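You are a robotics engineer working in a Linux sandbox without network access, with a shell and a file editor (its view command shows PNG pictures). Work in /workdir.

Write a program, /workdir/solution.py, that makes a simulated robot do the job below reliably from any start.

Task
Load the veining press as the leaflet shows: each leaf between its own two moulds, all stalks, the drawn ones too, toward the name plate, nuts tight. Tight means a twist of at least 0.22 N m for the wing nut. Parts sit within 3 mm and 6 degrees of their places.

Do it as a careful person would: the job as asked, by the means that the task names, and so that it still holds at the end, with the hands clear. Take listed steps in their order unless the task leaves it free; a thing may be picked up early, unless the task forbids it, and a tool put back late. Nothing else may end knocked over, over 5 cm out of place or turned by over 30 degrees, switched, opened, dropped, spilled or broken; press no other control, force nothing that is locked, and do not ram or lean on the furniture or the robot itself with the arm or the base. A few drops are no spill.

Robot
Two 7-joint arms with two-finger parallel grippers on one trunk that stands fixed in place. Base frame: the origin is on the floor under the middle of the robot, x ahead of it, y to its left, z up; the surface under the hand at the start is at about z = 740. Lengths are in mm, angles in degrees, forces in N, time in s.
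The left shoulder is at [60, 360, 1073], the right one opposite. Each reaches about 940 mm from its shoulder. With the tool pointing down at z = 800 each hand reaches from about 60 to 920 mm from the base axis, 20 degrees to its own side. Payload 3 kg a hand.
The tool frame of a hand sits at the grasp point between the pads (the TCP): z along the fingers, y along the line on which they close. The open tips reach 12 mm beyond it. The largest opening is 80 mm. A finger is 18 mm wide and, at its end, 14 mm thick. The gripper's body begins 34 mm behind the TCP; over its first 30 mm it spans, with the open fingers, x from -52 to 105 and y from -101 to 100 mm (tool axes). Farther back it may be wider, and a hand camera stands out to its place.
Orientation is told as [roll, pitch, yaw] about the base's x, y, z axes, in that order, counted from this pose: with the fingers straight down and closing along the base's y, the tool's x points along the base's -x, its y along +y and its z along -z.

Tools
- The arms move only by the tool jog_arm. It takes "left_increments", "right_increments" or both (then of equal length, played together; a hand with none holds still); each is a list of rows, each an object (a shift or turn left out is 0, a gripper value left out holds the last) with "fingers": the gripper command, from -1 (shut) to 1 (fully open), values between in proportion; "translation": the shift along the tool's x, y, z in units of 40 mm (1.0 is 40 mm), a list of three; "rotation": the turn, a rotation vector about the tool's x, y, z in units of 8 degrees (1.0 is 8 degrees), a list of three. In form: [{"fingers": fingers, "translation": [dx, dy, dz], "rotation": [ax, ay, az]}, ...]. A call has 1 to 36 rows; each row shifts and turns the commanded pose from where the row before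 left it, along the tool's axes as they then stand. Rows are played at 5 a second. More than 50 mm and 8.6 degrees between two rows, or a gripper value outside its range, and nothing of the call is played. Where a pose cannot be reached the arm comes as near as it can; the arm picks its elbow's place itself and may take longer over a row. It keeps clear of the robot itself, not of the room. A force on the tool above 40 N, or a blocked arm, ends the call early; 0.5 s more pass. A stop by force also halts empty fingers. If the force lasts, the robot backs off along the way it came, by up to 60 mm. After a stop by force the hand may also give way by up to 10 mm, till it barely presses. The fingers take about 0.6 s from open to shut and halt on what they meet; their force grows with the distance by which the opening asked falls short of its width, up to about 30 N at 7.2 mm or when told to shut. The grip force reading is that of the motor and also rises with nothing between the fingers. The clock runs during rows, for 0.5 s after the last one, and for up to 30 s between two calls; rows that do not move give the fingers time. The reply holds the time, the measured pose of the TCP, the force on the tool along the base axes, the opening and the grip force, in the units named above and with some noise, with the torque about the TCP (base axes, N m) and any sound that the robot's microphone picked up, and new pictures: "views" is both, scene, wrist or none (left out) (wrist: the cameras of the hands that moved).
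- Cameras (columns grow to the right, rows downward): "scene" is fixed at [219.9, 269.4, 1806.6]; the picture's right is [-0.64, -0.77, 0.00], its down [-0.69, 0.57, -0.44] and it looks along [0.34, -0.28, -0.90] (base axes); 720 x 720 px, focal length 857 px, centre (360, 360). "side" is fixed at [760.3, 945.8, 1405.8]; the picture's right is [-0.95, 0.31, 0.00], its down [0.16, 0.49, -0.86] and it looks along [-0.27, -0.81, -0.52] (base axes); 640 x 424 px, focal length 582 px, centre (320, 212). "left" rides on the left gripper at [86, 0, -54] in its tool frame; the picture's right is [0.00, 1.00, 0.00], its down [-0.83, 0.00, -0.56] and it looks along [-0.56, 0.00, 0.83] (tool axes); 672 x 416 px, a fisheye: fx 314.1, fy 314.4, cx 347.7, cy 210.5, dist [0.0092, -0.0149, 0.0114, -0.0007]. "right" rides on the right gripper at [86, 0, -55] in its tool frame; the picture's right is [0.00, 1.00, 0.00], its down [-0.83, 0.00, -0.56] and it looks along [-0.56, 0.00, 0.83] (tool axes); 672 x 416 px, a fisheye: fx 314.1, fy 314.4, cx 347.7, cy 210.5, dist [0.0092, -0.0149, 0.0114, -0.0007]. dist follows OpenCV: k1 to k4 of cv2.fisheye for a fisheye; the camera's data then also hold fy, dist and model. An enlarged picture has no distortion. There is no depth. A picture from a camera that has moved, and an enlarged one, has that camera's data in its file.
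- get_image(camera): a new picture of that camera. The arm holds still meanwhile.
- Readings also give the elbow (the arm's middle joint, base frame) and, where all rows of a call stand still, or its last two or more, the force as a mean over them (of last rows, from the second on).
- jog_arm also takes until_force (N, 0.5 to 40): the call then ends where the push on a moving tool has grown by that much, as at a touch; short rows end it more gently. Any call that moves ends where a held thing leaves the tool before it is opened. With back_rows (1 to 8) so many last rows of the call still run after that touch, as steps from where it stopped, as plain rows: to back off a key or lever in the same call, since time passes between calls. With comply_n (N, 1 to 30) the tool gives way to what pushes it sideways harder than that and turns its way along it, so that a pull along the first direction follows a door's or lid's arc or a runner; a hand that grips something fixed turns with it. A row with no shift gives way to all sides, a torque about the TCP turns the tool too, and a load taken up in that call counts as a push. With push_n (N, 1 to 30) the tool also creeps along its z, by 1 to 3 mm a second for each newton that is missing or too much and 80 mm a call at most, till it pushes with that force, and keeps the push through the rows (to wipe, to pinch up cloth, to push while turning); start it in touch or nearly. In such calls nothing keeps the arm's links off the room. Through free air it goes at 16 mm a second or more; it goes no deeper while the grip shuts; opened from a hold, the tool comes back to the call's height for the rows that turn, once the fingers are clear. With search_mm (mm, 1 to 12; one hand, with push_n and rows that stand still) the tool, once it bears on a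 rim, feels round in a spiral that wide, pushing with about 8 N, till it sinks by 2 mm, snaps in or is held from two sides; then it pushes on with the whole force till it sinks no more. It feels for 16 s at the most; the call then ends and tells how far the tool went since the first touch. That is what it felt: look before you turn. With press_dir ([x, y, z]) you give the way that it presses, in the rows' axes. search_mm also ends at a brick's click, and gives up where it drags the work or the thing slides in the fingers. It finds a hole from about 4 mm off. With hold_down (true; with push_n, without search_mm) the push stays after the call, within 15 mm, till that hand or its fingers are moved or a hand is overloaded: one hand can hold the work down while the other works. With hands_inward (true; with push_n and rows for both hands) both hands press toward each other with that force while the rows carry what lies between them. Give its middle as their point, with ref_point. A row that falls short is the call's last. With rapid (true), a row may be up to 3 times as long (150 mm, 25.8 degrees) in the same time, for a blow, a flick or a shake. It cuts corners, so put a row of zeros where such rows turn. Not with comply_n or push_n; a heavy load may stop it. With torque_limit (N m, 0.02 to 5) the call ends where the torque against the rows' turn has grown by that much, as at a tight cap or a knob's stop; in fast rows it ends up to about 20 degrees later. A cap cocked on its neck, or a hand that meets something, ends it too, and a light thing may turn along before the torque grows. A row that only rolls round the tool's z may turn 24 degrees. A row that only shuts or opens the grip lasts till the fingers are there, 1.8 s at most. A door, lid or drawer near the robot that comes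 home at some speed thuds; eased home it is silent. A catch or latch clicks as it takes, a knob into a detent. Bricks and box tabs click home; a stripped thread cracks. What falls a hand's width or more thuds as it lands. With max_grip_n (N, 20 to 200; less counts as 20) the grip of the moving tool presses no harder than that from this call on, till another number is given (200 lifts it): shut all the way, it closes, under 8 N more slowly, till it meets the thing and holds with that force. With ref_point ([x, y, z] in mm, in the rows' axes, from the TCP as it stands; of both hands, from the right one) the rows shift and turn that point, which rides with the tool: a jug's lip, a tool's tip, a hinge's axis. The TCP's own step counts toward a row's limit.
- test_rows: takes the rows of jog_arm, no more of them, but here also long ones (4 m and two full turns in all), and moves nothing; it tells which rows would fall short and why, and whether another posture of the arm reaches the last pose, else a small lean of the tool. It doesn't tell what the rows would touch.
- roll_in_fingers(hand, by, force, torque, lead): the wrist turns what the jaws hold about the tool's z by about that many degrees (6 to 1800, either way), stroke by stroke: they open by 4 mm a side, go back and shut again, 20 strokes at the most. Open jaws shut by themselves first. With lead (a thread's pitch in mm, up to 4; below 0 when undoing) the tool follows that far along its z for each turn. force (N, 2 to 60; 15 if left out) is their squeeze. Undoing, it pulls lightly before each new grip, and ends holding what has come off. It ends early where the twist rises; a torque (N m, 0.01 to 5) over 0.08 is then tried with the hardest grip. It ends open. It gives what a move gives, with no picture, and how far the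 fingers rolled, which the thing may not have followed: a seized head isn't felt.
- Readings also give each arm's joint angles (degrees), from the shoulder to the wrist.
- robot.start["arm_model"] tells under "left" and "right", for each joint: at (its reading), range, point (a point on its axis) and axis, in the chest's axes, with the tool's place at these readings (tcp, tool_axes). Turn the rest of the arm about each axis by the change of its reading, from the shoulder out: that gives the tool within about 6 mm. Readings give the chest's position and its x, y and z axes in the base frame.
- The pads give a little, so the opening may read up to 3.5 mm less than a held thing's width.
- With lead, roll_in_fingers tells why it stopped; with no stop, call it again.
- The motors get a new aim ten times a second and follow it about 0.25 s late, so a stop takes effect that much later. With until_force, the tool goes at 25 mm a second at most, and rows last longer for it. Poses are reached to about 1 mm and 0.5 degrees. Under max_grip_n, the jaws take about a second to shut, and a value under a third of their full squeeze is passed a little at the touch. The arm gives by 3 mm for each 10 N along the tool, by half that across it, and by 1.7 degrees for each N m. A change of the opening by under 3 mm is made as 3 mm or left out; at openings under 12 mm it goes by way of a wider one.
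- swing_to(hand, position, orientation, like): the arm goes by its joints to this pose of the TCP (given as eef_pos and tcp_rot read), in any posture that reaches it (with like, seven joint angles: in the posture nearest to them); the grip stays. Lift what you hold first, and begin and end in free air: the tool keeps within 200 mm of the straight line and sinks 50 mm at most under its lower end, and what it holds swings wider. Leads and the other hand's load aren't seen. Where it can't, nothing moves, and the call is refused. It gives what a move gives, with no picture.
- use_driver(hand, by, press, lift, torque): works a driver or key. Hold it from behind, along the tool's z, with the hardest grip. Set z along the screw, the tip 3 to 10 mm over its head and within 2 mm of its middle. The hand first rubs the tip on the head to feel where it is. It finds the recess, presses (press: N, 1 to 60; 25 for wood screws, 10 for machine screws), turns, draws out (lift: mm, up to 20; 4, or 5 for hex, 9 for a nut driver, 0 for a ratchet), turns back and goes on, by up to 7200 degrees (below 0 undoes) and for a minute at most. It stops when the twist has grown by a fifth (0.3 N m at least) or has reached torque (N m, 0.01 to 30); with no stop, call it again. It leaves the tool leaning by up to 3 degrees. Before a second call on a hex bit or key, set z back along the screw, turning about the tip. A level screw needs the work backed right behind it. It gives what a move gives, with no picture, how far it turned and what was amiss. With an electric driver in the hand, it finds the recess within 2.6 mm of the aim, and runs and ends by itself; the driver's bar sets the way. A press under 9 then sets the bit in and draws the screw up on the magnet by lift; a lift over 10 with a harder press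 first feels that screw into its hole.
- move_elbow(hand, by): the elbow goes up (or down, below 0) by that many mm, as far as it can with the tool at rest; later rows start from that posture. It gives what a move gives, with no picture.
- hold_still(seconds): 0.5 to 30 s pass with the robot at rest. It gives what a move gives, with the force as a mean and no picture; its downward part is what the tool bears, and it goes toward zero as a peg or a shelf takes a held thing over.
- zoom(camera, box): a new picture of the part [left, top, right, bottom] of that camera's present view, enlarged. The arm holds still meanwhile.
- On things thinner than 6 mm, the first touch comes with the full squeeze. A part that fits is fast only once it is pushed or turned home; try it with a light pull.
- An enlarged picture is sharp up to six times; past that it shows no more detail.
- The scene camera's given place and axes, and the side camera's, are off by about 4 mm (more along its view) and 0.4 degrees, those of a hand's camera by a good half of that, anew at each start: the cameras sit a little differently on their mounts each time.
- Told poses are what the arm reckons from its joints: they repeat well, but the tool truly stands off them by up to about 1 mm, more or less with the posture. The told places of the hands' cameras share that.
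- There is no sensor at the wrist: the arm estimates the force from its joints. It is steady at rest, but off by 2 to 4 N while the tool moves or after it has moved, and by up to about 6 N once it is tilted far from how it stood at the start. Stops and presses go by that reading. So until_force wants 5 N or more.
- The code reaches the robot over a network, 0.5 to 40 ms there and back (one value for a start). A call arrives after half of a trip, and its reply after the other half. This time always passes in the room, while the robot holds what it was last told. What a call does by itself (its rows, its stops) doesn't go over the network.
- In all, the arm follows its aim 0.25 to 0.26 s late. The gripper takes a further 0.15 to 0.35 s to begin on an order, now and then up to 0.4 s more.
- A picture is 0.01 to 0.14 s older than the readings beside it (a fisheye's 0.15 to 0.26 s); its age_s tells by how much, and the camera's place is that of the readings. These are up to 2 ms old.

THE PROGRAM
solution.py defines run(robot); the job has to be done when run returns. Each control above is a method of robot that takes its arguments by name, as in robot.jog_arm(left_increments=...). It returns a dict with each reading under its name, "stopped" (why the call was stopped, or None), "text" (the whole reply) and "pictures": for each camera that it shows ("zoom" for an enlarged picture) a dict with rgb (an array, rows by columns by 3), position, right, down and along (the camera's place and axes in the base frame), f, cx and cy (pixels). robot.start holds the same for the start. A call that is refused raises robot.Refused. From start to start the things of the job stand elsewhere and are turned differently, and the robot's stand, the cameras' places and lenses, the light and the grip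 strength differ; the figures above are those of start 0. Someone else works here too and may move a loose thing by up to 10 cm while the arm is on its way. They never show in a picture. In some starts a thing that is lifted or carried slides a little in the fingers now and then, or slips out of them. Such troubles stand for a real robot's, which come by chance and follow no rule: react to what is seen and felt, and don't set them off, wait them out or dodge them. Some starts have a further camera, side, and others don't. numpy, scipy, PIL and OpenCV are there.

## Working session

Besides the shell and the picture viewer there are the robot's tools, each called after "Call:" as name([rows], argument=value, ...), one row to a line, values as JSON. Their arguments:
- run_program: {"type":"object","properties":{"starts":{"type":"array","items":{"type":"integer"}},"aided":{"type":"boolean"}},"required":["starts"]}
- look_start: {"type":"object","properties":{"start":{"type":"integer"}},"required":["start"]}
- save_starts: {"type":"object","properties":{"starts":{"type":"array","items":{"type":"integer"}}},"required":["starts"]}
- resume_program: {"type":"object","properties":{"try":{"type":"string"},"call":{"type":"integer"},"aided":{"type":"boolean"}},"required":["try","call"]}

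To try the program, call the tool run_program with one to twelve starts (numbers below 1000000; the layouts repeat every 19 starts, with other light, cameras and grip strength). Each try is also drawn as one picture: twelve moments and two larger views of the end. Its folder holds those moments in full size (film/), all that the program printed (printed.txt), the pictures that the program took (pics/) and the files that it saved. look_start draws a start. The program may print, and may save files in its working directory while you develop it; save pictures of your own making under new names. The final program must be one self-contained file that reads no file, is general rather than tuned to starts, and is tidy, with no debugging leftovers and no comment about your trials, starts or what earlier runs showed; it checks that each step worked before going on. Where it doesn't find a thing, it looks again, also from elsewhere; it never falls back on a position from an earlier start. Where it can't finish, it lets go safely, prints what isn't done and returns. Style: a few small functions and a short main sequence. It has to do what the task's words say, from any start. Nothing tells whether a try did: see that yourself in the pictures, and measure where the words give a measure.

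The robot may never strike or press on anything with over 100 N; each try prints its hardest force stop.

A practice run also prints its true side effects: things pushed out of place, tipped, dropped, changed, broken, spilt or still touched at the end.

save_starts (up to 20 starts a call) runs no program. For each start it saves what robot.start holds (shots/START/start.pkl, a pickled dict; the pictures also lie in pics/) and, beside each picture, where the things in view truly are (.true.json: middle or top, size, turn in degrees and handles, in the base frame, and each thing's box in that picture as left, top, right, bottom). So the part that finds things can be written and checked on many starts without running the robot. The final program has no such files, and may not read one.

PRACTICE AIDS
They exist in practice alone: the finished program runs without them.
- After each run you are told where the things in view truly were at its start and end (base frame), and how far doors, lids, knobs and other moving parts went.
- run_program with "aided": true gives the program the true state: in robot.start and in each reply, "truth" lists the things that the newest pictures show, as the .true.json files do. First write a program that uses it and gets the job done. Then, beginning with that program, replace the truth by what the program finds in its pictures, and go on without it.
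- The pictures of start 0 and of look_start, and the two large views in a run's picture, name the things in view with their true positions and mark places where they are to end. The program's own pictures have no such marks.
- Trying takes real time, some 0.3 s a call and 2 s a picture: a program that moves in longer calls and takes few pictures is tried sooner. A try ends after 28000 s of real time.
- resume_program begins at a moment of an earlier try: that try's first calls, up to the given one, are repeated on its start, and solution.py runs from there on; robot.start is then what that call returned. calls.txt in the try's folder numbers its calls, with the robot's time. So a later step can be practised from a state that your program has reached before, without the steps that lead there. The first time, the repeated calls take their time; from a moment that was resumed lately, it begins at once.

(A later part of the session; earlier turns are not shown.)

```bash
cd /workdir; cat src/g_handle.py src/h_steps.py
```

```text
# ---------------------------------------------------------------- picking and placing

def grips_on(part, T):
    """The tool's poses for gripping the part at T, each with a cost."""
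    frame, yaws, most = T @ pose((0, 0, 5)), (0, 180), 15
    on_pad = [(-15, 9), (-10, 9), (-15, 10.5), (-18, 9)]
    if part in LEAVES.values():
        frame, yaws, on_pad = T @ pose((0, -50, 0)), (-90,), [(0, 8), (0, 10), (4, 9), (-4, 9), (0, 11.7)]
    elif part is WASHER:
        frame, yaws, most, on_pad = pose(carry(T, (0, 0, 1))), range(0, 360, 15), 25, [(5, 9), (5, 10), (0, 11.7)]
    elif part is NUT:
        frame, most = pose(carry(T, (0, 0, 16.5)), bearing(T[:, 0]) + 90), 55
        on_pad = [(0, 2.5), (0, 5), (0, 7), (0, 8.5)]
        on_pad += [(side * x, z) for x, z in ((3, 6), (3, 8), (6, 7), (7.5, 8), (4, 9.5), (7.5, 9)) for side in (-1, 1)]
    grips = []
    for yaw, lean, (rank, (x, z)) in product(yaws, range(-most, most + 1, 5), enumerate(on_pad)):
        if part is WASHER:                # toward the lowest corner of the pad
            x *= -lean / most
        grips.append((abs(lean) / 20 + 0.4 * rank, frame @ pose(yaw=yaw, pitch=lean) @ DOWN @ pose((-x, 0, -z))))
    return grips


def plan(bench, grips, T, goals, opening, most_lean=90):
    """The easiest arm, grip and goal for moving a thing from T, or None; after a setback it tries others."""
    clear, random = bench.clearance(), np.random.default_rng(bench.setbacks)
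    options = []
    for (cost, grip), arm in product(grips, bench.arms):
        cost += arm.strain(grip) + 0.3 * (arm is not bench.arm) + min(bench.setbacks, 2) * random.random()
        if cost < 25:
            options += [(cost + extra + arm.strain(place), arm, grip, goal, place) for extra, goal in goals
                        for place in [goal @ inv(T) @ grip] if tilt_of(place @ DOWN) < most_lean]
    failed = []
    for _, arm, grip, goal, place in sorted(options, key=lambda option: option[0]):
        if not any(arm is other and abs(tool - like).max() < 8 and abs(tool - like)[:3, :3].max() < 0.05
                   for other, like in failed for tool in (grip, place)) and clear(place, opening):
            there = [at_height(grip, CARRY), grip]
            if bench.use(arm).reaches(*there, there[0], at_height(place, CARRY), place):
                return arm, grip, goal
            failed.append((arm, place if arm.reaches(*there) else grip))
            if len(failed) > 20:
                break


def take(bench, part, T, grip):
    """Has a last look at the part, grips it and lifts it."""
    arm = bench.arm
    arm.grip(part.opening)
    arm.travel(raised(grip, 60))
    seen, share = fit([arm.look_at(part, T)], part, T, (3, 3, 0.4, 1, 1, 3), (3, 1.5, 0.8))
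    if share < 0.45:
        raise Trouble(f"the {part.name} has been moved")
    grip = pose(seen[:3, 3], wrap(yaw_of(seen @ inv(T)))) @ pose(-T[:3, 3]) @ grip
    arm.go(raised(grip, 20))
    if arm.lower(grip) > 4:
        raise Trouble(f"the fingers are blocked beside the {part.name}")
    if part.span < 30 and T[2, 3] < TABLE + 11 or tilt_of(T) > 60:      # it lies low: rest the tips beside it
        arm.lower(raised(grip, -3), 5, 1)
    arm.grip(0, 20 if part.span < 30 else 200)
    arm.part, arm.hold = part, inv(arm.pose) @ seen
    arm.check_grip()
    bench.emptied.append((part, T))
    arm.go(raised(arm.aim, 20), 10)
    arm.rise()
    arm.check_grip()


def measure_hold(arm):
    """Checks how the part sits in the fingers. One picture tells little depth, so it first expects no slip."""
    arm.check_grip()
    held = arm.pose @ arm.hold
    view = arm.look_at(arm.part, held)
    T, share = fit([view], arm.part, held, (0.3, 0.3, 0.3, 2, 2, 2), (1.5, 0.8))
    slipped = fit([view], arm.part, held, (4, 4, 4, 6, 6, 6))
    if slipped[1] > share + 0.05:
        T, share = slipped
    if share < 0.5:
        raise Trouble(f"the {arm.part.name} has slipped in the fingers")
    arm.hold = inv(arm.pose) @ T


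def release(arm):
    opening, arm.part = arm.part.opening, None
    arm.grip(opening)
    arm.go(raised(arm.aim, 15), 10)
    arm.rise()


def set_down(arm, goal):
    """Puts what the hand holds on the table."""
    place = goal @ inv(arm.hold)
    place = raised(place, max(0, TABLE + 0.8 - carry(place, np.vstack(fingers(arm.width)))[:, 2].min()))
    arm.travel(raised(place, 20))
    arm.lower(place, 6)
    release(arm)


def table_places(bench, part, T):
    """Poses on the bare table, with costs. A nut rights itself from a small tilt, or else is laid on its side."""
    rolls, places = np.sign(T[2, 1]) * np.array((0, 15, 28, 33, 114) if part is NUT else (0,)), []
    for at, yaw, roll in product(bench.free_spots(), range(0, 360, 30), rolls):
        place = pose(at, yaw, roll=roll)
        cost = abs(roll) / 4 + 2 * place[0, 2]
        places += [(cost + gap / 4, raised(place, TABLE + gap - part.lowest(place))) for gap in (1, 4)]
    return places


def pull(bench, part, frame, by, spots, opening, ground=()):
    """Draws a part along the frame's -y, toward the robot, with the finger tips at one of the spots behind it."""
    clear = bench.clearance(ground)
    hooks = [(rank / 2 + abs(lean - 20) / 10, frame @ pose(at, 90, -lean) @ pose(yaw=spin) @ DOWN @ pose((-x, 0, -12)))
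             for rank, at in enumerate(spots) for lean in range(10, 36, 5) for spin, x in ((0, 9), (180, -9))]
    hooks = [(cost, hook) for cost, hook in hooks
             if all(clear(pose(-way * frame[:3, 1]) @ hook, opening) for way in range(0, int(by), 8))]
    choice = plan(bench, hooks, frame, [(0, frame @ pose((0, -by - 3, 0)))], opening)
    if not choice:
        raise Trouble(f"the {part.name} is out of reach")
    arm, hook, goal = choice
    arm.grip(opening)
    arm.travel(raised(hook, 20))
    if arm.lower(hook) > 2:
        raise Trouble(f"the fingers are blocked behind the {part.name}")
    arm.lower(goal @ inv(frame) @ arm.aim, 20)
    arm.go(pose(3 * frame[:3, 1] + (0, 0, 12)) @ arm.aim, 10)
    arm.rise()


def pull_flat(bench, part, T, by):
    pull(bench, part, T, by, [(0, part.corners[:, 1].max() + 5, part.top - 5.5)], 60)


def away_from_robot(T):
    return T if T[0, 1] > 0 else T @ pose(yaw=180)


def make_room(bench, part, T):
    """Draws a plate off the leaflet until the hand fits over it, and first the cork block if that is in the way."""
    T, clear = away_from_robot(T), bench.clearance()
    for by in range(4, 100, 2):
        drawn = T @ pose((0, -by, 0))
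        if any(clear(grip, part.opening) for _, grip in grips_on(part, drawn @ pose((0, 4, 0)))[::4]):
            break
    if part is BAR:
        bench.survey()
        cork = away_from_robot(bench.find(CORK))
        needed = np.vstack([box((-69, 69), (-19,), (0,)), box((-25, 25), (-37,), (0,))])      # the bar, and a finger
        x, y, _ = carry(inv(cork) @ drawn, needed).T
        overlap = 23 - y[(abs(x) < 112) & (y > -40)].min(initial=23)
        if overlap > 0:
            pull_flat(bench, CORK, cork, min(overlap + 1, 40))
    pull_flat(bench, part, T, by)
    return drawn


def rake(bench, part, T, ground):
    """Draws a small part that lies awkwardly out onto the open table; returns about where it is then."""
    corners = carry(T, part.corners)
    frame = pose((corners[:, 0].max(), corners[:, 1].mean(), TABLE), yaw=-90)
    pull(bench, part, frame, 60, [(x, 4, z) for z in (1.2, 9.3) for x in (0, -4, 4, -8, 8)], 3, ground)
    return frame @ pose((0, -70, 0))


def board_points(bench, part, T):
    """Points on the nut boards, each with a peg for the nut and a rib for the washer."""
    shapes = [grid(np.linspace(-60, 60, 81), np.linspace(-18, 18, 25), 8.5).reshape(-1, 3),
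              grid(np.linspace(-40, -32, 5), np.linspace(-17, 17, 18), 16).reshape(-1, 3),
              *(ring(3.5, z, 25, 12) for z in (11, 14, 17))]
    for board in bench.boards:
        wrong_way = (carry(inv(board), T[:3, 3])[0] > 0) != (part is NUT)
        yield carry(board @ pose(yaw=180 * wrong_way), np.vstack(shapes))


def fetch(bench, part, T, seats, most_lean):
    """Lifts the part at T in a grip that suits one of its seats on the press; returns that seat."""
    for _ in range(6):
        T = raised(T, max(0, TABLE - part.lowest(T)))
        ground = list(board_points(bench, part, T))
        clear = bench.clearance(ground)
        grips = [(cost, grip) for cost, grip in grips_on(part, T)
                 if clear(grip, part.opening) and clear(grip, part.span)]
        if choice := plan(bench, grips, T, [(0, bench.press @ seat) for seat in seats], part.opening, most_lean):
            take(bench, part, T, choice[1])
            return inv(bench.press) @ choice[2]
        if choice := plan(bench, grips, T, table_places(bench, part, T), part.opening):
            arm, grip, guess = choice
            take(bench, part, T, grip)
            measure_hold(arm)
            set_down(arm, guess)
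        elif part is BAR or part in MOULDS.values():
            guess = make_room(bench, part, T)
        else:
            guess = rake(bench, part, T, ground)
        moved, view = bench.measure(part, at_height(guess, TABLE))
        if moved is None:
            raise Trouble(f"the {part.name} is not where it was put")
        T = read_mould(view, moved)[0] if part in MOULDS.values() else moved
    raise Trouble(f"no grip was found for the {part.name}")


def line_up(bench, seat):
    """Measures the press and the held part; returns the tool's pose that puts the part on the seat."""
    arm = bench.arm
    bench.measure_press(bench.press @ seat @ inv(arm.hold))
    measure_hold(arm)
    return bench.press @ seat @ inv(arm.hold)


def slide_on(bench, place, play):
    """Lowers the held part over the studs to within the play of its place; where it catches, it tries a little aside."""
    arm = bench.arm
    entry = bench.press[2, 3] + STUD_TOP - (place @ arm.hold)[2, 3]
    arm.travel(raised(place, entry + 14))
    for aside in sorted(box(range(-2, 3), range(-1, 2), (0,)), key=lambda cell: norm(cell * (0.9, 1, 1))):
        trial = pose(carry(pose(yaw=yaw_of(place)), 1.3 * aside)) @ place
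        for height in (entry + 4, entry + 3):
            arm.go(raised(trial, height), 5)
        if arm.lower(at_height(arm.aim, place[2, 3] + max(entry - 8, 0)), 5.5, 1) > play:
            continue
        if arm.lower(at_height(arm.aim, place[2, 3]), 8, 3) > play:       # on the shoulder below the thread
            arm.press_down([{}] * 3, 8, search_mm=2)
        if arm.pose[2, 3] < place[2, 3] + play:
            return arm.check_grip()
    raise Trouble(f"the {arm.part.name} does not go onto the studs")


def let_go(bench):
    """Puts down whatever the hand still holds and raises the hand."""
    arm = bench.arm
    try:
        arm.jog([{}] * 3)
        if arm.part:
            arm.check_grip()
            arm.rise()
            held = arm.pose @ arm.hold
            set_down(arm, pose(bench.free_spots()[0] + (0, 0, 1) - (*held[:2, 3], arm.part.lowest(held))) @ held)
    except Trouble:
        arm.part = None
    arm.grip(arm.width + 12)
    arm.rise()


# ---------------------------------------------------------------- the steps

def seated(bench, part, seat):
    """Whether a look shows the part's edges on that seat, and what lies under it hidden."""
    arm, goal, views = bench.arm, bench.press @ seat, []
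    model, spins, enough = part if part in LEAVES.values() else top_face(part), (0,), 0.6
    if part is WASHER:                    # steel on steel: only the near side of its rim shows
        model, spins, enough = Part(part.name, part.solids, part.colours), (-60, 60), 0.27
    arm.grip(80)
    for spin in spins:
        arm.face(goal, spin, 120)
        views.append(arm.look_at(part, goal))
    middle = carry(goal, grid(np.linspace(-4, 4, 9), np.linspace(-8, 8, 9), 0))
    if part is not WASHER and likeness(views, middle, bench.topmost.colours[0]).mean() > 0.25:
        return False
    T, share = fit(views, model, goal, (2, 2, 1, 1, 1, 3), (2.5, 1.5, 0.8))
    return share > enough and (abs(step_between(goal, T)) < (3, 3, 4, 4, 4, 4)).all()


def stack_plate(bench, part, upper=False):
    """Puts a mould or the bar over the studs."""
    def wanted(view, T):
        if part is BAR:
            return T
        T, is_upper = read_mould(view, T)
        return T if is_upper == upper else None

    seat = pose((0, 0, bench.stack))
    if not (bench.setbacks and seated(bench, part, seat)):
        seats = [seat, seat @ pose(yaw=180)] if part is BAR else [seat]
        slide_on(bench, line_up(bench, fetch(bench, part, bench.find(part, wanted), seats, 16)), 4)
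        release(bench.arm)
        if not seated(bench, part, seat):
            raise Trouble(f"the {part.name} is not seated")
    bench.topmost, bench.stack = part, bench.stack + part.top


def lay_leaf(bench, part):
    """Lays a leaf in the hollow of the top mould."""
    seat = pose((0, 0, bench.stack - 2))
    T = bench.measure(part, bench.press @ seat)[0] if bench.setbacks else None
    if T is None or not seated(bench, part, seat):
        fetch(bench, part, bench.find(part) if T is None else T, [raised(seat, 1)], 16)
        place = line_up(bench, raised(seat, 1))
        bench.arm.travel(raised(place, 12))
        bench.arm.lower(place, 6)
        release(bench.arm)
        if not seated(bench, part, seat):
            raise Trouble(f"the {part.name} does not lie in its hollow")
    bench.topmost = part


def put_washer(bench, stud):
    """Puts a washer over a stud, as far down as the fingers allow."""
    seat = pose((stud, 0, bench.stack))
    if not (bench.setbacks and seated(bench, WASHER, seat)):
        seats = [pose((stud, 0, STUD_TOP - 3.3), yaw) for yaw in range(0, 360, 30)]
        place = line_up(bench, fetch(bench, WASHER, bench.find(WASHER), seats, 28))
        lowest = min(carry(place, np.vstack(fingers(WASHER.span)))[:, 2].min(), (place @ bench.arm.hold)[2, 3])
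        slide_on(bench, raised(place, (bench.press @ seat)[2, 3] + 0.5 - lowest), 1.5)
        release(bench.arm)
        if not seated(bench, WASHER, seat):
            raise Trouble("the washer is not on its stud")


def screwed(nut, angle):
    """The nut's pose after turning down by that angle."""
    return raised(nut @ pose(yaw=-angle), -PITCH * angle / 360)


def start_nut(bench, stud):
    """Sets a nut on a stud and gives it a first long turn, pressing lightly; returns its pose."""
    seats = [pose((stud, 0, STUD_TOP - 2.5), yaw) for yaw in range(0, 360, 90)]
    seat = fetch(bench, NUT, bench.find(NUT), seats, 4)
    arm = bench.arm
    seat = seat @ pose(yaw=135 - arm.wound(bench.press @ seat @ inv(arm.hold)))
    slide_on(bench, line_up(bench, seat), 1.8)
    turn = step_between(inv(arm.hold), pose(yaw=-8) @ inv(arm.hold))
    arm.press_down([as_row(turn)] * 34, 5)
    turned = arm.pose
    arm.go(raised(turned, 5), 2)
    if arm.force[2] > -4 and arm.pose[2, 3] > turned[2, 3] + 1:
        raise Trouble("the nut has not taken the thread")
    release(arm)
    return screwed(bench.press @ seat, 272)


def nut_on(bench, stud):
    """The pose of the nut that stands on this stud, or None."""
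    top = bench.press @ pose((stud, 0, NUT_SEAT))
    T, _ = bench.measure(NUT, top)
    return None if T is None or apart(T, top) > 12 or tilt_of(T) > 8 else pose(T[:3, 3], yaw_of(T))


def grip_wings(arm, nut):
    """Grips a nut on its stud by the flats of its wings, with the finger tips on its hub; returns its pose."""
    hold = min((nut @ pose((0, 0, 22), yaw) @ DOWN for yaw in (0, 180)), key=lambda T: abs(arm.wound(T) - 60))
    arm.go(raised(hold, 15))
    above = arm.lower(raised(hold, -4), 6, 2)
    arm.grip(0)
    if not (0 < above < 8 and 2 < arm.width < 5):
        raise Trouble("the fingers miss the wings of the nut")
    return raised(nut, above - 4)


def run_down(arm, nut):
    """Turns the nut until its wings pry the fingers apart, which takes over 0.4 N m."""
    arm.grip(12)
    for _ in range(16):
        nut = grip_wings(arm, nut)
        stroke, pried = arm.wound(arm.aim) + 90, arm.width + 1.8
        count = 1 if nut[2, 3] > TABLE + NUT_SEAT + 2 else int(stroke / 14) + 1
        for _ in range(count):
            if arm.width < pried:
                arm.roll(stroke / count)
        nut, tight = screwed(nut, stroke), arm.width >= pried
        arm.grip(arm.width + 9)
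        arm.go(raised(arm.aim, 15))
        if tight:
            return arm.rise()
        arm.roll(-180)
    raise Trouble("the nut does not get tight")


def fasten_nut(bench, stud):
    """Screws a nut onto the stud, unless one is there, and tightens it."""
    nut = nut_on(bench, stud) if stud in bench.nuts else None
    if nut is None:
        bench.nuts.discard(stud)
        nut = start_nut(bench, stud)
    elif nut[2, 3] > TABLE + NUT_SEAT + 1.7 and not bench.setbacks:
        raise Trouble("the nut is not down on its washer")
    bench.nuts.add(stud)
    run_down(bench.arm, nut)


def insist(bench, step, *details):
    """Does a step; after a setback it frees the hand, looks everything over again and starts the step anew."""
    for bench.setbacks in range(6):
        try:
            if bench.setbacks:
                bench.survey()
            return step(bench, *details)
        except Trouble as trouble:
            print(f"Setback: {trouble}")
            let_go(bench)
    raise Trouble("too many setbacks")


def run(robot):
    steps = [("measuring the press", get_ready)]
    for colour, mould in MOULDS.items():
        steps += [(f"lower {mould.name}", stack_plate, mould), (LEAVES[colour].name, lay_leaf, LEAVES[colour]),
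                  (f"upper {mould.name}", stack_plate, mould, True)]
    steps += [(BAR.name, stack_plate, BAR), ("looking for the small parts", Bench.survey)]
    steps += [(WASHER.name, put_washer, stud) for stud in STUDS]
    steps += [(name, fasten_nut, stud) for name in (NUT.name, "last check of a nut") for stud in STUDS]
    bench = Bench(robot)
    try:
        bench.use(bench.arms[0])
        while steps:
            insist(bench, *steps[0][1:])
            steps.pop(0)
        bench.arm.park()
    except (Trouble, robot.Refused) as trouble:
        print(f"Stopped: {trouble}. Not done: {', '.join(step[0] for step in steps)}")
```

```bash
cd /workdir; cat dev/trace.py; cat dev/show.py; cat build.sh; ls runs/043_start107 runs/043_start107/film; awk '/===== 5 /,/===== 7 /' runs/043_start107/printed.txt | cut -c1-230
```

```text
#TRACE
import pickle, time, traceback, os, functools, sys
np.set_printoptions(precision=1, suppress=True, linewidth=200)
LOG=[]; STATES=[]; ST=dict(t=0,n=0,truth={},bench=None,dump=[],step=0)
_vinit=View.__init__
def _init(self,arm,pic):
    _vinit(self,arm,pic); p=dict(pic); p['rgb']=cv2.imencode('.jpg',pic['rgb'],[1,92])[1]; self.n=len(LOG)
    self.rec=dict(pic=p,side=arm.side,pose=arm.pose,width=arm.width,mount=arm.mount_error,table=arm.table_colour.copy(),fits=[],arm=None,call=ST['n']); LOG.append(self.rec)
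View.__init__=_init
def say(*a): print(f"[{ST['n']} {ST['t']:.0f}s]",*a)
def ps(T): return None if T is None else f"{T[:3,3]} y{yaw_of(T):.1f} t{min(tilt_of(T),999):.1f}"
_fit=fit
def fit(views,part,guess,slack,reaches=(5,3,1.5,.8)):
    T,q=_fit(views,part,guess,slack,reaches)
    for v in views: v.rec['fits'].append((part.name,T,q,guess,(part.solids,part.rims,v.in_the_way))); v.rec['mount']=v.arm.mount_error
    if not ST.get('quiet'): say('  fit',part.name,'v%d'%views[0].n,'q%.2f'%q,ps(T),'d',step_between(guess,T))
    return T,q
def wrapf(name,show,quiet=False,owner=None):
    f=getattr(owner,name) if owner else globals()[name]
    @functools.wraps(f)
    def g(*a,**k):
        if quiet: ST['quiet']=True
        try: r=f(*a,**k)
        finally:
            if quiet: ST['quiet']=False
        s=show(r,*a,**k)
        if s: say(name,s)
        return r
    setattr(owner,name,g) if owner else globals().__setitem__(name,g)
wrapf('calibrate',lambda r,b,arm:f"{arm.side} {len(r)} {np.round(step_between(np.eye(4),arm.mount_error),2).tolist()} {ps(b.press)}",True)
wrapf('get_ready',lambda r,b:f"press {ps(b.press)} foot {b.foot}")
wrapf('measure_boards',lambda r,b:str([ps(T) for T in b.boards]),True,Bench)
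wrapf('measure',lambda r,b,p,g:f'{p.name} v{r[1].n} {ps(r[0])} q{max([f[2] for f in r[1].rec["fits"]] or [0]):.2f}',True,Bench)
wrapf('name_plate_seen',lambda r,*a:f"{r:.2f}")
wrapf('nut_pose',lambda r,v,n:f"v{v[0].n} q{r[1]:.2f} {ps(r[0])}",True)
wrapf('read_mould',lambda r,*a:f"upper {r[1]} {ps(r[0])}")
wrapf('plan',lambda r,b,g,T,goals,*a:f"{len(g)} grips: "+(f"{r[0].side} grip {ps(r[1]@DOWN)} w{r[0].wrist(r[1]):.0f} goal {ps(r[2])} w{r[0].wrist(r[2]@inv(T)@r[1]):.0f} lean {tilt_of(r[2]@inv(T)@r[1]@DOWN):.0f}" if r else 'none'))
wrapf('take',lambda r,b,p,*a:f"{p.name} w {b.arm.width}")
wrapf('pull',lambda r,b,p,T,by,*a:f"{p.name} by {by:.0f}")
wrapf('lower',lambda r,arm,goal,*a,**k:f"touch {r:.1f} at {arm.pose[:3,3]} aim {goal[:3,3]}" if r and a!=(6,2) else None,owner=Arm)
wrapf('candidates',lambda r,b,p:f"{p.name} {[T[:2,3].astype(int).tolist() for T in r]}",owner=Bench)
wrapf('press_down',lambda r,arm,*a,**k:f'{k} to {arm.pose[:3,3]} w{arm.width} F{arm.force} '+(str(ST['last']['stopped'])[:120] if k else ''),owner=Arm)
wrapf('grip_wings',lambda r,arm,n:f'z {r[2,3]:.1f} ({n[2,3]:.1f}) w{arm.width} {ST["dump"][-1:]}'+str(ST['dump'].clear() or ''))
wrapf('roll',lambda r,arm,a:ST['dump'].append(f"{arm.width}/{ST['last'][arm.side+'_ft_torque'][2]:.1f}") if a>0 else None,owner=Arm)
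wrapf('park',lambda r,arm:f'{arm.side} twisted {arm.joints}' if abs(arm.joints[2])>60 else None,owner=Arm)
wrapf('jog',lambda r,arm,*a,**k:r[:150] if r and 'as much as was asked' not in r and 'it sank and' not in r else None,owner=Arm)
wrapf('run_down',lambda r,arm,n:f"from {ps(n)} strokes {ST['dump'][-4:]}"+str(ST['dump'].clear() or ''))
_go=Arm.go
def go(self,goal,step=40,**k):
    r=_go(self,goal,step,**k)
    m=step_between(goal,self.pose)
    if not r and step not in (2,10) and (norm(m[:3])>3.5 or norm(m[3:])>2): say('  short',self.side,m,ps(goal@DOWN),'F',self.force)
    return r
Arm.go=go
def plain(x,b):
    if isinstance(x,Part): return ('PART',x.name)
    if isinstance(x,Arm): return ('ARM',b.arms.index(x))
    if isinstance(x,View): return ('VIEW',b.arms.index(x.arm),x.rec['pic'],x.in_the_way)
    if isinstance(x,(list,tuple)): return type(x)(plain(y,b) for y in x)
    return x
def unplain(x,b):
    if isinstance(x,tuple) and x and isinstance(x[0],str):
        if x[0]=='PART': return {p.name:p for p in [BASE,BAR,CORK,BOARD,WASHER,NUT,*MOULDS.values(),*LEAVES.values()]}[x[1]]
        if x[0]=='ARM': return b.arms[x[1]]
        if x[0]=='VIEW':
            v=View(b.arms[x[1]],{**x[2],'rgb':cv2.imdecode(x[2]['rgb'],1)}); v.in_the_way=x[3]; return v
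    if isinstance(x,(list,tuple)): return type(x)(unplain(y,b) for y in x)
    return x
def checkpoint(b):
    import copy
    arms=[{k:copy.deepcopy(plain(v,b)) for k,v in vars(a).items() if k!='robot'} for a in b.arms]
    for a in arms: a['lens']['rgb']=np.zeros(a['lens']['rgb'].shape[:2]+(0,))
    STATES.append(dict(n=ST['n'],step=ST['step'],arms=arms,bench={k:(copy.copy(v) if isinstance(v,(set,dict)) else plain(v,b)) for k,v in vars(b).items() if k!='arms'}))
_binit=Bench.__init__
def binit(b,robot):
    global RESUME
    if not RESUME: return _binit(b,robot)
    if isinstance(RESUME,list):
        def when(r):
            return [float(l.split()[1]) for l in open(f'/workdir/runs/{r[0]}/calls.txt') if l.split()[:1]==[str(r[1])]][0]
        RESUME=min(RESUME,key=lambda r:abs(when(r)-robot.start['time']))
    S=[s for s in pickle.load(open([p for p in (f'/workdir/runs/{RESUME[0]}/{n}.pkl' for n in ('states','views')) if os.path.exists(p)][0],'rb'))['states'] if s['n']<=RESUME[1]][-1]
    b.arms=[Arm.__new__(Arm) for _ in range(2)]
    for a,d in zip(b.arms,S['arms']): vars(a).update({k:unplain(v,b) for k,v in d.items()}); a.robot=robot; a.joints=robot.start[a.side+'_joint angles']
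    vars(b).update({k:unplain(v,b) for k,v in S['bench'].items()})
    if 'bare' in vars(b): b.room=2*cv2.distanceTransform(np.pad(b.bare,1).astype(np.uint8),cv2.DIST_L2,5)[1:-1,1:-1]; b.boards=[]; del b.bare
    ST['n']=RESUME[1]; ST['skip']=S['step']; b.use=lambda arm:None
    if S['n']!=RESUME[1]:
        for a in b.arms: a.read(robot.start); a.aim=a.pose
Bench.__init__=binit
_insist=insist
def insist(bench,step,*d):
    vars(bench).pop('use',None)
    if ST['step']>=ST.get('skip',0):
        if ST['step']>=ST.get('skip',0)+STEPS: raise SystemExit
        say('=====',ST['step'],step.__name__,*[getattr(x,'name',x) for x in d]); ST['bench']=bench; checkpoint(bench)
        if 'experiment' in globals(): experiment(bench); raise SystemExit
        _insist(bench,step,*d)
    ST['step']+=1
class Proxy:
    def __init__(s,r): s.r=r
    def __getattr__(s,n):
        f=getattr(s.r,n)
        if n in('start','Refused'): return f
        def g(**k):
            d=f(**k); ST['n']+=1; ST['t']=d.get('time',ST['t']); ST['last']=d
            if 'sound' in d['text'] or 'heard' in d['text']: say('SOUND',[l[:100] for l in d['text'].split('\n') if 'sound' in l or 'heard' in l])
            return d
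        return g
_run=run
def run(robot):
    t0=time.time()
    try: _run(Proxy(robot))
    except SystemExit: pass
    except Exception: traceback.print_exc(file=sys.stdout)
    pickle.dump(dict(views=LOG[:330]),open('views.pkl','wb')); pickle.dump(dict(states=STATES),open('states.pkl','wb'))
    print(('.'*100+'\n')*PAD+'END real %.0f s'%(time.time()-t0))
"""usage: show.py run idx-expr cols width : pictures of a traced run with their last fit"""
from off import *
PARTS={p.name:p for p in [BASE,BAR,CORK,BOARD,WASHER,NUT,*MOULDS.values(),*LEAVES.values()]}
def views(run):
    D=pickle.load(open(f'/workdir/runs/{run}/views.pkl','rb')); V=[]
    class Lazy:
        recs=D['views']
        def __len__(s): return len(s.recs)
        def __getitem__(s,i):
            r=s.recs[i]; a=types.SimpleNamespace(side=r['side'],mount_error=r['mount'],table_colour=r['table'],pose=r['pose'],width=r['width'])
            p=dict(r['pic']); p['rgb']=cv2.imdecode(p['rgb'],1); v=View(a,p); v.rgb=p['rgb']; v.rec=r
            if r['fits'] and isinstance(r['fits'][-1][4],tuple): v.in_the_way=r['fits'][-1][4][2]
            return v
    return Lazy()
if __name__=='__main__':
    V=views(sys.argv[1]); idx=list(eval(sys.argv[2])); ims=[]; lab=[]
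    for i in idx:
        v=V[i]; F=v.rec['fits']
        if F:
            n,T,q,g,b=max(F,key=lambda f:f[2]); ims.append(overlay(v,Part(n,b[0],[],b[1]) if isinstance(b,tuple) else PARTS[n],T)); lab.append(f'{i} {n} {q:.2f}')
        else: ims.append(v.rgb); lab.append(i)
    montage(ims,'/tmp/a.png',int(sys.argv[3]),int(sys.argv[4]),lab)
#!/bin/bash
# build.sh [final] | RES="('run',call)" STEPS=n EXP=file build.sh
cd /workdir
cat src/a_head.py src/b_parts.py src/c_view.py src/d_spot.py src/d_see.py src/d_tell.py src/e_arm.py src/f_bench.py src/g_handle.py src/h_steps.py > solution.py
if [ "$1" != final ]; then
  printf "\nRESUME=%s; STEPS=%s; PAD=%s\n" "${RES:-None}" "${STEPS:-99}" "${PAD:-0}" >> solution.py
  cat dev/trace.py >> solution.py
  [ -n "$EXP" ] && cat "$EXP" >> solution.py
fi
python -c "import solution" && wc -l solution.py
runs/043_start107:
calls.txt
film
film.png
pics
printed.txt
solution.py
states.pkl
views.pkl

runs/043_start107/film:
00_0s.png
01_45s.png
02_92s.png
03_133s.png
04_204s.png
05_287s.png
06_397s.png
07_545s.png
08_751s.png
09_878s.png
10_1028s.png
11_1186s.png
[234 339s] ===== 5 lay_leaf round leaf
[234 339s] candidates round leaf [[738, 302], [702, 158], [720, 230], [606, 184], [622, 256]]
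[238 346s] measure round leaf v44 [736.7 302.1 755.1] y-103.9 t0.2 q1.00
[239 346s] plan 35 grips: left grip [688.1 314.1 763. ] y-193.9 t0.2 w-190 goal [520.5 222.2 787.6] y-204.4 t0.0 w76 lean 0
[244 356s]   fit round leaf v45 q0.96 [736.4 301.9 755.4] y-103.9 t0.3 d [ 0.2 -0.2  0.3  0.1  0.  -0. ]
[249 364s] take round leaf w 3.7
[255 375s]   fit press v46 q0.83 [520.8 223.3 740.5] y-204.4 t0.0 d [ 0.2 -1.1  0.5 -0.  -0.   0. ]
[255 375s]   fit press v46 q0.85 [520.9 223.3 740.5] y-204.4 t0.0 d [ 0.2 -1.2  0.5 -0.  -0.   0. ]
[257 376s]   fit round leaf v48 q0.93 [431.2 218.2 883.5] y-204.2 t1.1 d [-0.   0.   0.3 -1.   0.   0.4]
[257 376s]   fit round leaf v48 q0.93 [431.2 218.1 884. ] y-204.2 t0.2 d [-0.   0.1  0.8  0.3 -0.   0.4]
[260 381s] lower touch 2.0 at [541.8 269.1 796.4] aim [541.9 269.  794.4]
[267 391s]   fit round leaf v49 q0.58 [521.1 223.8 788.2] y-202.7 t1.0 d [-0.  -0.5  1.7 -0.4  1.   1.8]
Setback: the round leaf does not lie in its hollow
[293 424s]   fit press v54 q0.94 [520.5 221.8 740.4] y-204.4 t0.0 d [-0.3  1.6  0.4  0.   0.   0. ]
[293 424s]   fit press v54 q0.87 [520.4 221.5 740.3] y-204.4 t0.0 d [-0.4  1.8  0.3  0.  -0.   0.1]
[297 428s] measure round leaf v56 [521.2 223.9 788.6] y-206.1 t0.4 q1.00
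[301 431s]   fit round leaf v57 q0.98 [520.9 223.5 788.3] y-205.9 t1.7 d [ 0.3 -1.7  1.9 -1.3  1.1 -1.5]
[301 431s] ===== 6 stack_plate yellow mould True
[301 431s] candidates yellow mould [[440, 14]]
[305 436s] measure yellow mould v58 [440.6  12.3 740.1] y-255.5 t0.3 q1.00
[305 436s] read_mould upper True [440.6  12.3 740.1] y-75.5 t0.3
[306 436s] plan 36 grips: left grip [436.8  26.9 754.3] y-75.5 t0.3 w-34 goal [520.5 221.8 788.4] y-204.4 t0.0 w-187 lean 0
[311 442s]   fit yellow mould v59 q1.00 [440.3  12.  740.5] y-75.4 t0.1 d [ 0.2 -0.4  0.1 -0.   0.2  0.1]
[316 449s] take yellow mould w 55.8
[322 458s]   fit press v60 q0.97 [520.9 221.8 740.9] y-204.3 t0.0 d [-0.4 -0.2  0.9  0.  -0.   0.1]
[322 458s]   fit press v60 q0.97 [520.9 221.8 740.8] y-204.3 t0.0 d [-0.4 -0.2  0.8  0.  -0.   0.1]
[324 459s]   fit yellow mould v62 q1.00 [530.7 304.5 875.4] y-204.3 t0.4 d [-0.   0.   0.  -0.5 -0.1 -0. ]
[324 459s]   fit yellow mould v62 q1.00 [530.8 304.5 875.5] y-204.3 t0.4 d [-0.1  0.   0.1 -0.5 -0.1 -0. ]
[337 484s]   fit yellow mould v63 q0.91 [519.4 222.  791.1] y-204.1 t1.1 d [ 1.5  0.4  2.3 -1.  -0.4  0.2]
[337 484s] ===== 7 stack_plate red mould
```

```bash
cd /workdir; python dev/show.py 043_start107 "[40,41,42,43,46,47,48,49,54,55,56,57]" 3 600; awk '/===== 3 /,/===== 5 /' runs/043_start107/printed.txt | cut -c1-200; awk '/===== 7 /,/no press bar/' runs/043_start107/printed.txt | cut -c1-200
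```

```text
[153 213s] ===== 3 stack_plate blue mould True
[153 213s] candidates blue mould [[734, -4]]
[157 218s] measure blue mould v31 [734.3  -4.6 740.7] y82.8 t0.1 q1.00
[157 218s] read_mould upper True [734.3  -4.6 740.7] y-97.2 t0.1
[160 225s] plan 38 grips: right grip [732.4 -19.5 754.8] y82.8 t0.1 w-56 goal [520.9 222.8 768.2] y-204.4 t0.0 w77 lean 0
[165 231s]   fit blue mould v32 q1.00 [734.3  -4.9 741.2] y-97.4 t0.4 d [ 0.3  0.1  0.4 -0.   0.5 -0.2]
[170 239s] take blue mould w 55.4
[174 246s]   short right [  0.9 -19.   -0.4  -0.1   0.   -0.1] [564.5 291.8 889.5] y-24.4 t0.6 F [1.3 2.5 0.2]
[176 247s]   fit press v33 q0.90 [520.5 222.4 740.9] y-204.7 t0.0 d [ 0.2  0.5  0.9  0.  -0.  -0.3]
[176 247s]   fit press v33 q0.90 [520.5 222.4 740.8] y-204.7 t0.0 d [ 0.2  0.6  0.8  0.  -0.  -0.3]
[178 249s]   fit blue mould v35 q0.98 [568.6 268.9 875.5] y-204.3 t0.1 d [ 0.4 -0.1 -0.2  0.  -0.1  0. ]
[178 249s]   fit blue mould v35 q0.99 [568.5 269.  875.5] y-204.2 t0.1 d [ 0.6 -0.1 -0.2  0.  -0.1  0. ]
[191 272s]   fit blue mould v36 q0.83 [519.2 220.9 770. ] y-204.8 t1.0 d [ 0.6  1.9  1.2 -1.   0.  -0.1]
[191 272s] ===== 4 stack_plate yellow mould
[191 272s] candidates yellow mould [[440, 14], [728, 432]]
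[195 277s] measure yellow mould v37 [440.3  12.1 740.7] y-255.7 t0.4 q1.00
[195 277s] read_mould upper True [440.3  12.1 740.7] y-75.7 t0.4
[201 288s] measure yellow mould v38 [729.7 431.  740.9] y-259.8 t0.0 q1.00
[201 288s] read_mould upper False [729.7 431.  740.9] y-79.8 t0.0
[202 288s] plan 38 grips: left grip [732.3 416.3 754.9] y-259.8 t0.0 w95 goal [520.5 222.4 778.8] y-204.7 t0.0 w-8 lean 0
[207 295s]   fit yellow mould v39 q0.99 [729.7 430.7 741.1] y-79.8 t0.2 d [ 0.3  0.   0.1  0.1  0.2 -0. ]
[212 303s] take yellow mould w 55.9
[218 312s]   fit press v40 q0.94 [520.5 222.2 740.6] y-204.4 t0.0 d [-0.1  0.1  0.6 -0.   0.   0.3]
[218 312s]   fit press v40 q0.93 [520.5 222.2 740.6] y-204.5 t0.0 d [-0.1  0.2  0.6 -0.   0.   0.3]
[220 313s]   fit yellow mould v42 q1.00 [508.9 139.8 875.4] y-204.9 t0.2 d [ 0.2  0.2 -0.2 -0.  -0.1  0.1]
[220 313s]   fit yellow mould v42 q1.00 [508.8 139.8 875.4] y-204.9 t0.2 d [ 0.2  0.2 -0.3 -0.  -0.   0.1]
[226 323s] lower touch 41.4 at [506.7 228.6 834.7] aim [506.8 228.5 793.3]
[227 331s] press_down {'search_mm': 2} to [505.9 227.6 793.1] w55.9 F[-0.8 -0.2 -1.6] stopped in row 3 (left hand): it sank and bears again, or is held from two sides; the commanded pose is now the me
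[234 339s]   fit yellow mould v43 q0.85 [518.  222.3 780.7] y-204.4 t0.3 d [ 2.3  1.   2.  -0.2 -0.2  0.1]
[234 339s] ===== 5 lay_leaf round leaf
[337 484s] ===== 7 stack_plate red mould
[337 484s] candidates red mould [[526, 440], [572, -32]]
[341 488s] measure red mould v64 [525.8 440.6 740.8] y71.6 t0.1 q1.00
[341 488s] read_mould upper False [525.8 440.6 740.8] y-108.4 t0.1
[342 488s] plan 38 grips: left grip [521.1 426.3 754.8] y71.6 t0.1 w63 goal [520.9 221.8 798.9] y-204.3 t0.0 w-8 lean 0
[347 494s]   fit red mould v65 q0.99 [525.8 440.1 740.9] y-108.4 t0.2 d [0.5 0.2 0.1 0.1 0.1 0. ]
[352 502s] take red mould w 55.9
[358 510s]   fit press v66 q0.97 [520.6 222.3 740.9] y-204.3 t0.0 d [ 0.5 -0.3  0.9 -0.   0.  -0. ]
[358 510s]   fit press v66 q0.97 [520.6 222.3 740.9] y-204.3 t0.0 d [ 0.5 -0.3  0.9 -0.   0.  -0. ]
[360 511s]   fit red mould v68 q0.68 [511.  139.  877.2] y-203.9 t0.9 d [ 0.1 -0.2 -0.4 -0.7 -0.8  0.5]
[360 511s]   fit red mould v68 q0.64 [511.1 139.1 876.1] y-203.8 t1.6 d [ 0.1 -0.3 -1.5 -0.7 -1.7  0.6]
[366 523s] lower touch 2.9 at [506.7 227.6 815.7] aim [506.8 228.5 812.8]
[373 530s]   fit red mould v69 q0.85 [519.6 222.1 801.5] y-204.5 t0.8 d [ 0.8  0.6  2.6 -0.8 -0.1 -0.2]
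[373 530s] ===== 8 lay_leaf willow leaf
[373 530s] candidates willow leaf [[720, 230], [622, 256], [610, -348], [538, -306], [590, -306]]
[377 537s] measure willow leaf v70 [719.  230.1 754.1] y-103.9 t0.0 q1.00
[378 537s] plan 35 grips: left grip [670.4 242.2 762.1] y-193.9 t0.0 w-183 goal [520.5 222.3 807.9] y-204.3 t0.0 w77 lean 0
[383 548s]   fit willow leaf v71 q0.98 [718.3 230.2 754. ] y-104.0 t0.2 d [ 0.1 -0.6 -0.  -0.2 -0.  -0. ]
[388 555s] take willow leaf w 4.1
[394 567s]   fit press v72 q0.81 [521.3 223.  740.4] y-204.3 t0.0 d [-0.4 -1.   0.4 -0.   0.   0. ]
[394 567s]   fit press v72 q0.81 [521.4 223.2 740.3] y-204.3 t0.0 d [-0.4 -1.1  0.3 -0.   0.   0. ]
[396 568s]   fit willow leaf v74 q0.90 [430.2 218.3 882.9] y-204.4 t0.7 d [ 0.2 -0.4  0.2 -0.9 -0.1 -0. ]
[396 568s]   fit willow leaf v74 q0.96 [430.2 218.5 883.7] y-204.4 t0.3 d [ 0.2 -0.5  1.  -0.1 -0.3 -0.1]
[406 582s]   fit willow leaf v75 q0.98 [522.1 222.8 807.2] y-204.6 t0.7 d [-0.8  0.   0.8 -0.7  0.1 -0.3]
[406 582s] ===== 9 stack_plate red mould True
[406 582s] candidates red mould [[572, -32]]
[412 592s] measure red mould v76 [573.2 -33.7 741.1] y-252.8 t0.2 q1.00
[412 592s] read_mould upper True [573.2 -33.7 741.1] y-72.8 t0.2
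[413 592s] plan 40 grips: right grip [577.6 -48.  755. ] y-252.8 t0.2 w-76 goal [521.4 223.2 808.3] y-204.3 t0.0 w77 lean 0
[418 598s]   fit red mould v77 q1.00 [573.6 -34.1 741.1] y-72.8 t0.3 d [ 0.6  0.2  0.   0.1  0.1 -0. ]
[423 607s] take red mould w 55.8
[427 614s]   short right [ -0.3 -18.4  -0.7  -0.1   0.1   0.1] [564.5 291.6 890.2] y-24.7 t0.3 F [ 0.3  0.2 -1.2]
[429 615s]   fit press v78 q0.84 [520.7 222.5 742.1] y-204.8 t0.0 d [ 0.4  0.9  2.1 -0.   0.  -0.5]
[429 615s]   fit press v78 q0.87 [520.6 222.4 742.1] y-204.7 t0.0 d [ 0.4  1.   2.1 -0.   0.  -0.4]
[431 616s]   fit red mould v80 q0.98 [571.  268.7 877. ] y-204.4 t0.3 d [ 0.1 -0.2 -0.2  0.  -0.2 -0. ]
[431 616s]   fit red mould v80 q0.98 [571.  268.8 876.9] y-204.4 t0.3 d [ 0.1 -0.3 -0.3  0.  -0.2 -0. ]
[444 636s]   fit red mould v81 q0.93 [520.4 221.9 811.3] y-204.8 t2.6 d [-0.   0.5  1.2 -2.5 -0.  -0.1]
[444 636s] ===== 10 stack_plate press bar
[444 636s] candidates press bar [[812, 232]]
[450 647s] measure press bar v82 [810.1 232.  740.7] y87.0 t0.3 q1.00
[450 647s] plan 0 grips: none
[450 647s] plan 0 grips: none
[474 680s]   fit press v87 q0.82 [520.8 222.5 741. ] y-204.2 t0.0 d [-0.1 -0.2  1.  -0.   0.   0.5]
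[474 680s]   fit press v87 q0.82 [520.8 222.6 741. ] y-204.2 t0.0 d [-0.1 -0.2  1.  -0.   0.   0.5]
[474 680s] candidates cork block [[720, 232], [810, 388], [810, -6], [754, -330], [722, -294]]
[478 684s] measure cork block v89 [716.7 230.9 740.2] y76.0 t0.1 q1.00
[479 684s] plan 11 grips: left grip [748.1 223.1 763.1] y-14.0 t19.9 w-3 goal [704.  234.  740.3] y-104.0 t0.1 w-3 lean 20
[486 695s] pull cork block by 10
[487 695s] plan 6 grips: left grip [835.2 230.7 761.6] y-3.0 t20.3 w6 goal [771.2 234.  740.5] y-93.0 t0.3 w7 lean 20
[492 703s] lower touch 3.9 at [802.2 232.  765.3] aim [796.3 232.9 761.4]
[494 707s] pull press bar by 36
[498 711s] measure press bar v90 [776.7 233.4 740.6] y87.1 t0.1 q1.00
[499 711s] plan 30 grips: left grip [777.4 248.4 754.6] y-92.9 t0.1 w-84 goal [520.8 222.6 819. ] y-204.2 t0.0 w-8 lean 0
[504 718s]   fit press bar v91 q0.95 [777.  233.5 740.4] y86.9 t0.1 d [ 0.  -0.3 -0.2  0.1  0.2 -0.2]
[509 726s] take press bar w 32.0
[515 733s]   fit press v92 q0.84 [520.8 222.6 740.7] y-204.4 t0.0 d [ 0.  -0.1  0.7 -0.   0.  -0.2]
[515 733s]   fit press v92 q0.84 [520.8 222.6 740.7] y-204.4 t0.0 d [ 0.  -0.1  0.7 -0.   0.  -0.2]
[517 734s]   fit press bar v94 q0.97 [511.4 138.1 877. ] y-204.3 t0.3 d [-0.  -0.3  0.4  0.3  0.2 -0.2]
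[517 734s]   fit press bar v94 q0.99 [511.  138.4 877.4] y-204.4 t0.3 d [ 0.5 -0.4  0.8  0.  -0.1 -0.2]
[523 744s] lower touch 3.4 at [506.4 229.2 836.1] aim [506.2 229.1 832.7]
[530 752s]   fit press bar v95 q0.55 [520.1 222.9 820. ] y-204.5 t0.3 d [ 0.8 -0.   1.4 -0.3 -0.2 -0.1]
Setback: the press bar is not seated
[556 787s]   fit press v100 q0.68 [520.9 222.1 740.9] y-204.4 t0.0 d [-0.3  0.5  0.9  0.   0.   0. ]
[556 787s]   fit press v100 q0.69 [520.9 222.1 740.9] y-204.4 t0.0 d [-0.3  0.5  0.9  0.   0.   0. ]
[560 791s]   fit press bar v102 q0.57 [520.1 222.8 820.3] y-204.5 t0.3 d [ 1.  -0.4  1.4 -0.3 -0.1 -0.1]
[560 791s] candidates press bar [[868, -344], [900, 602], [844, 420], [844, 48], [296, -292]]
[567 804s] measure press bar v103 None q0.30
[574 817s] measure press bar v104 None q0.00
[579 822s] measure press bar v105 None q0.22
[584 828s] measure press bar v106 None q0.36
[589 843s]   short right [-10.5   2.6  -2.4  -0.3   0.1   0.1] [ 296.  -292.   889.8] y16.1 t0.0 F [1.9 0.1 1.1]
[591 844s] measure press bar v107 None q0.28
Setback: no press bar was found
```

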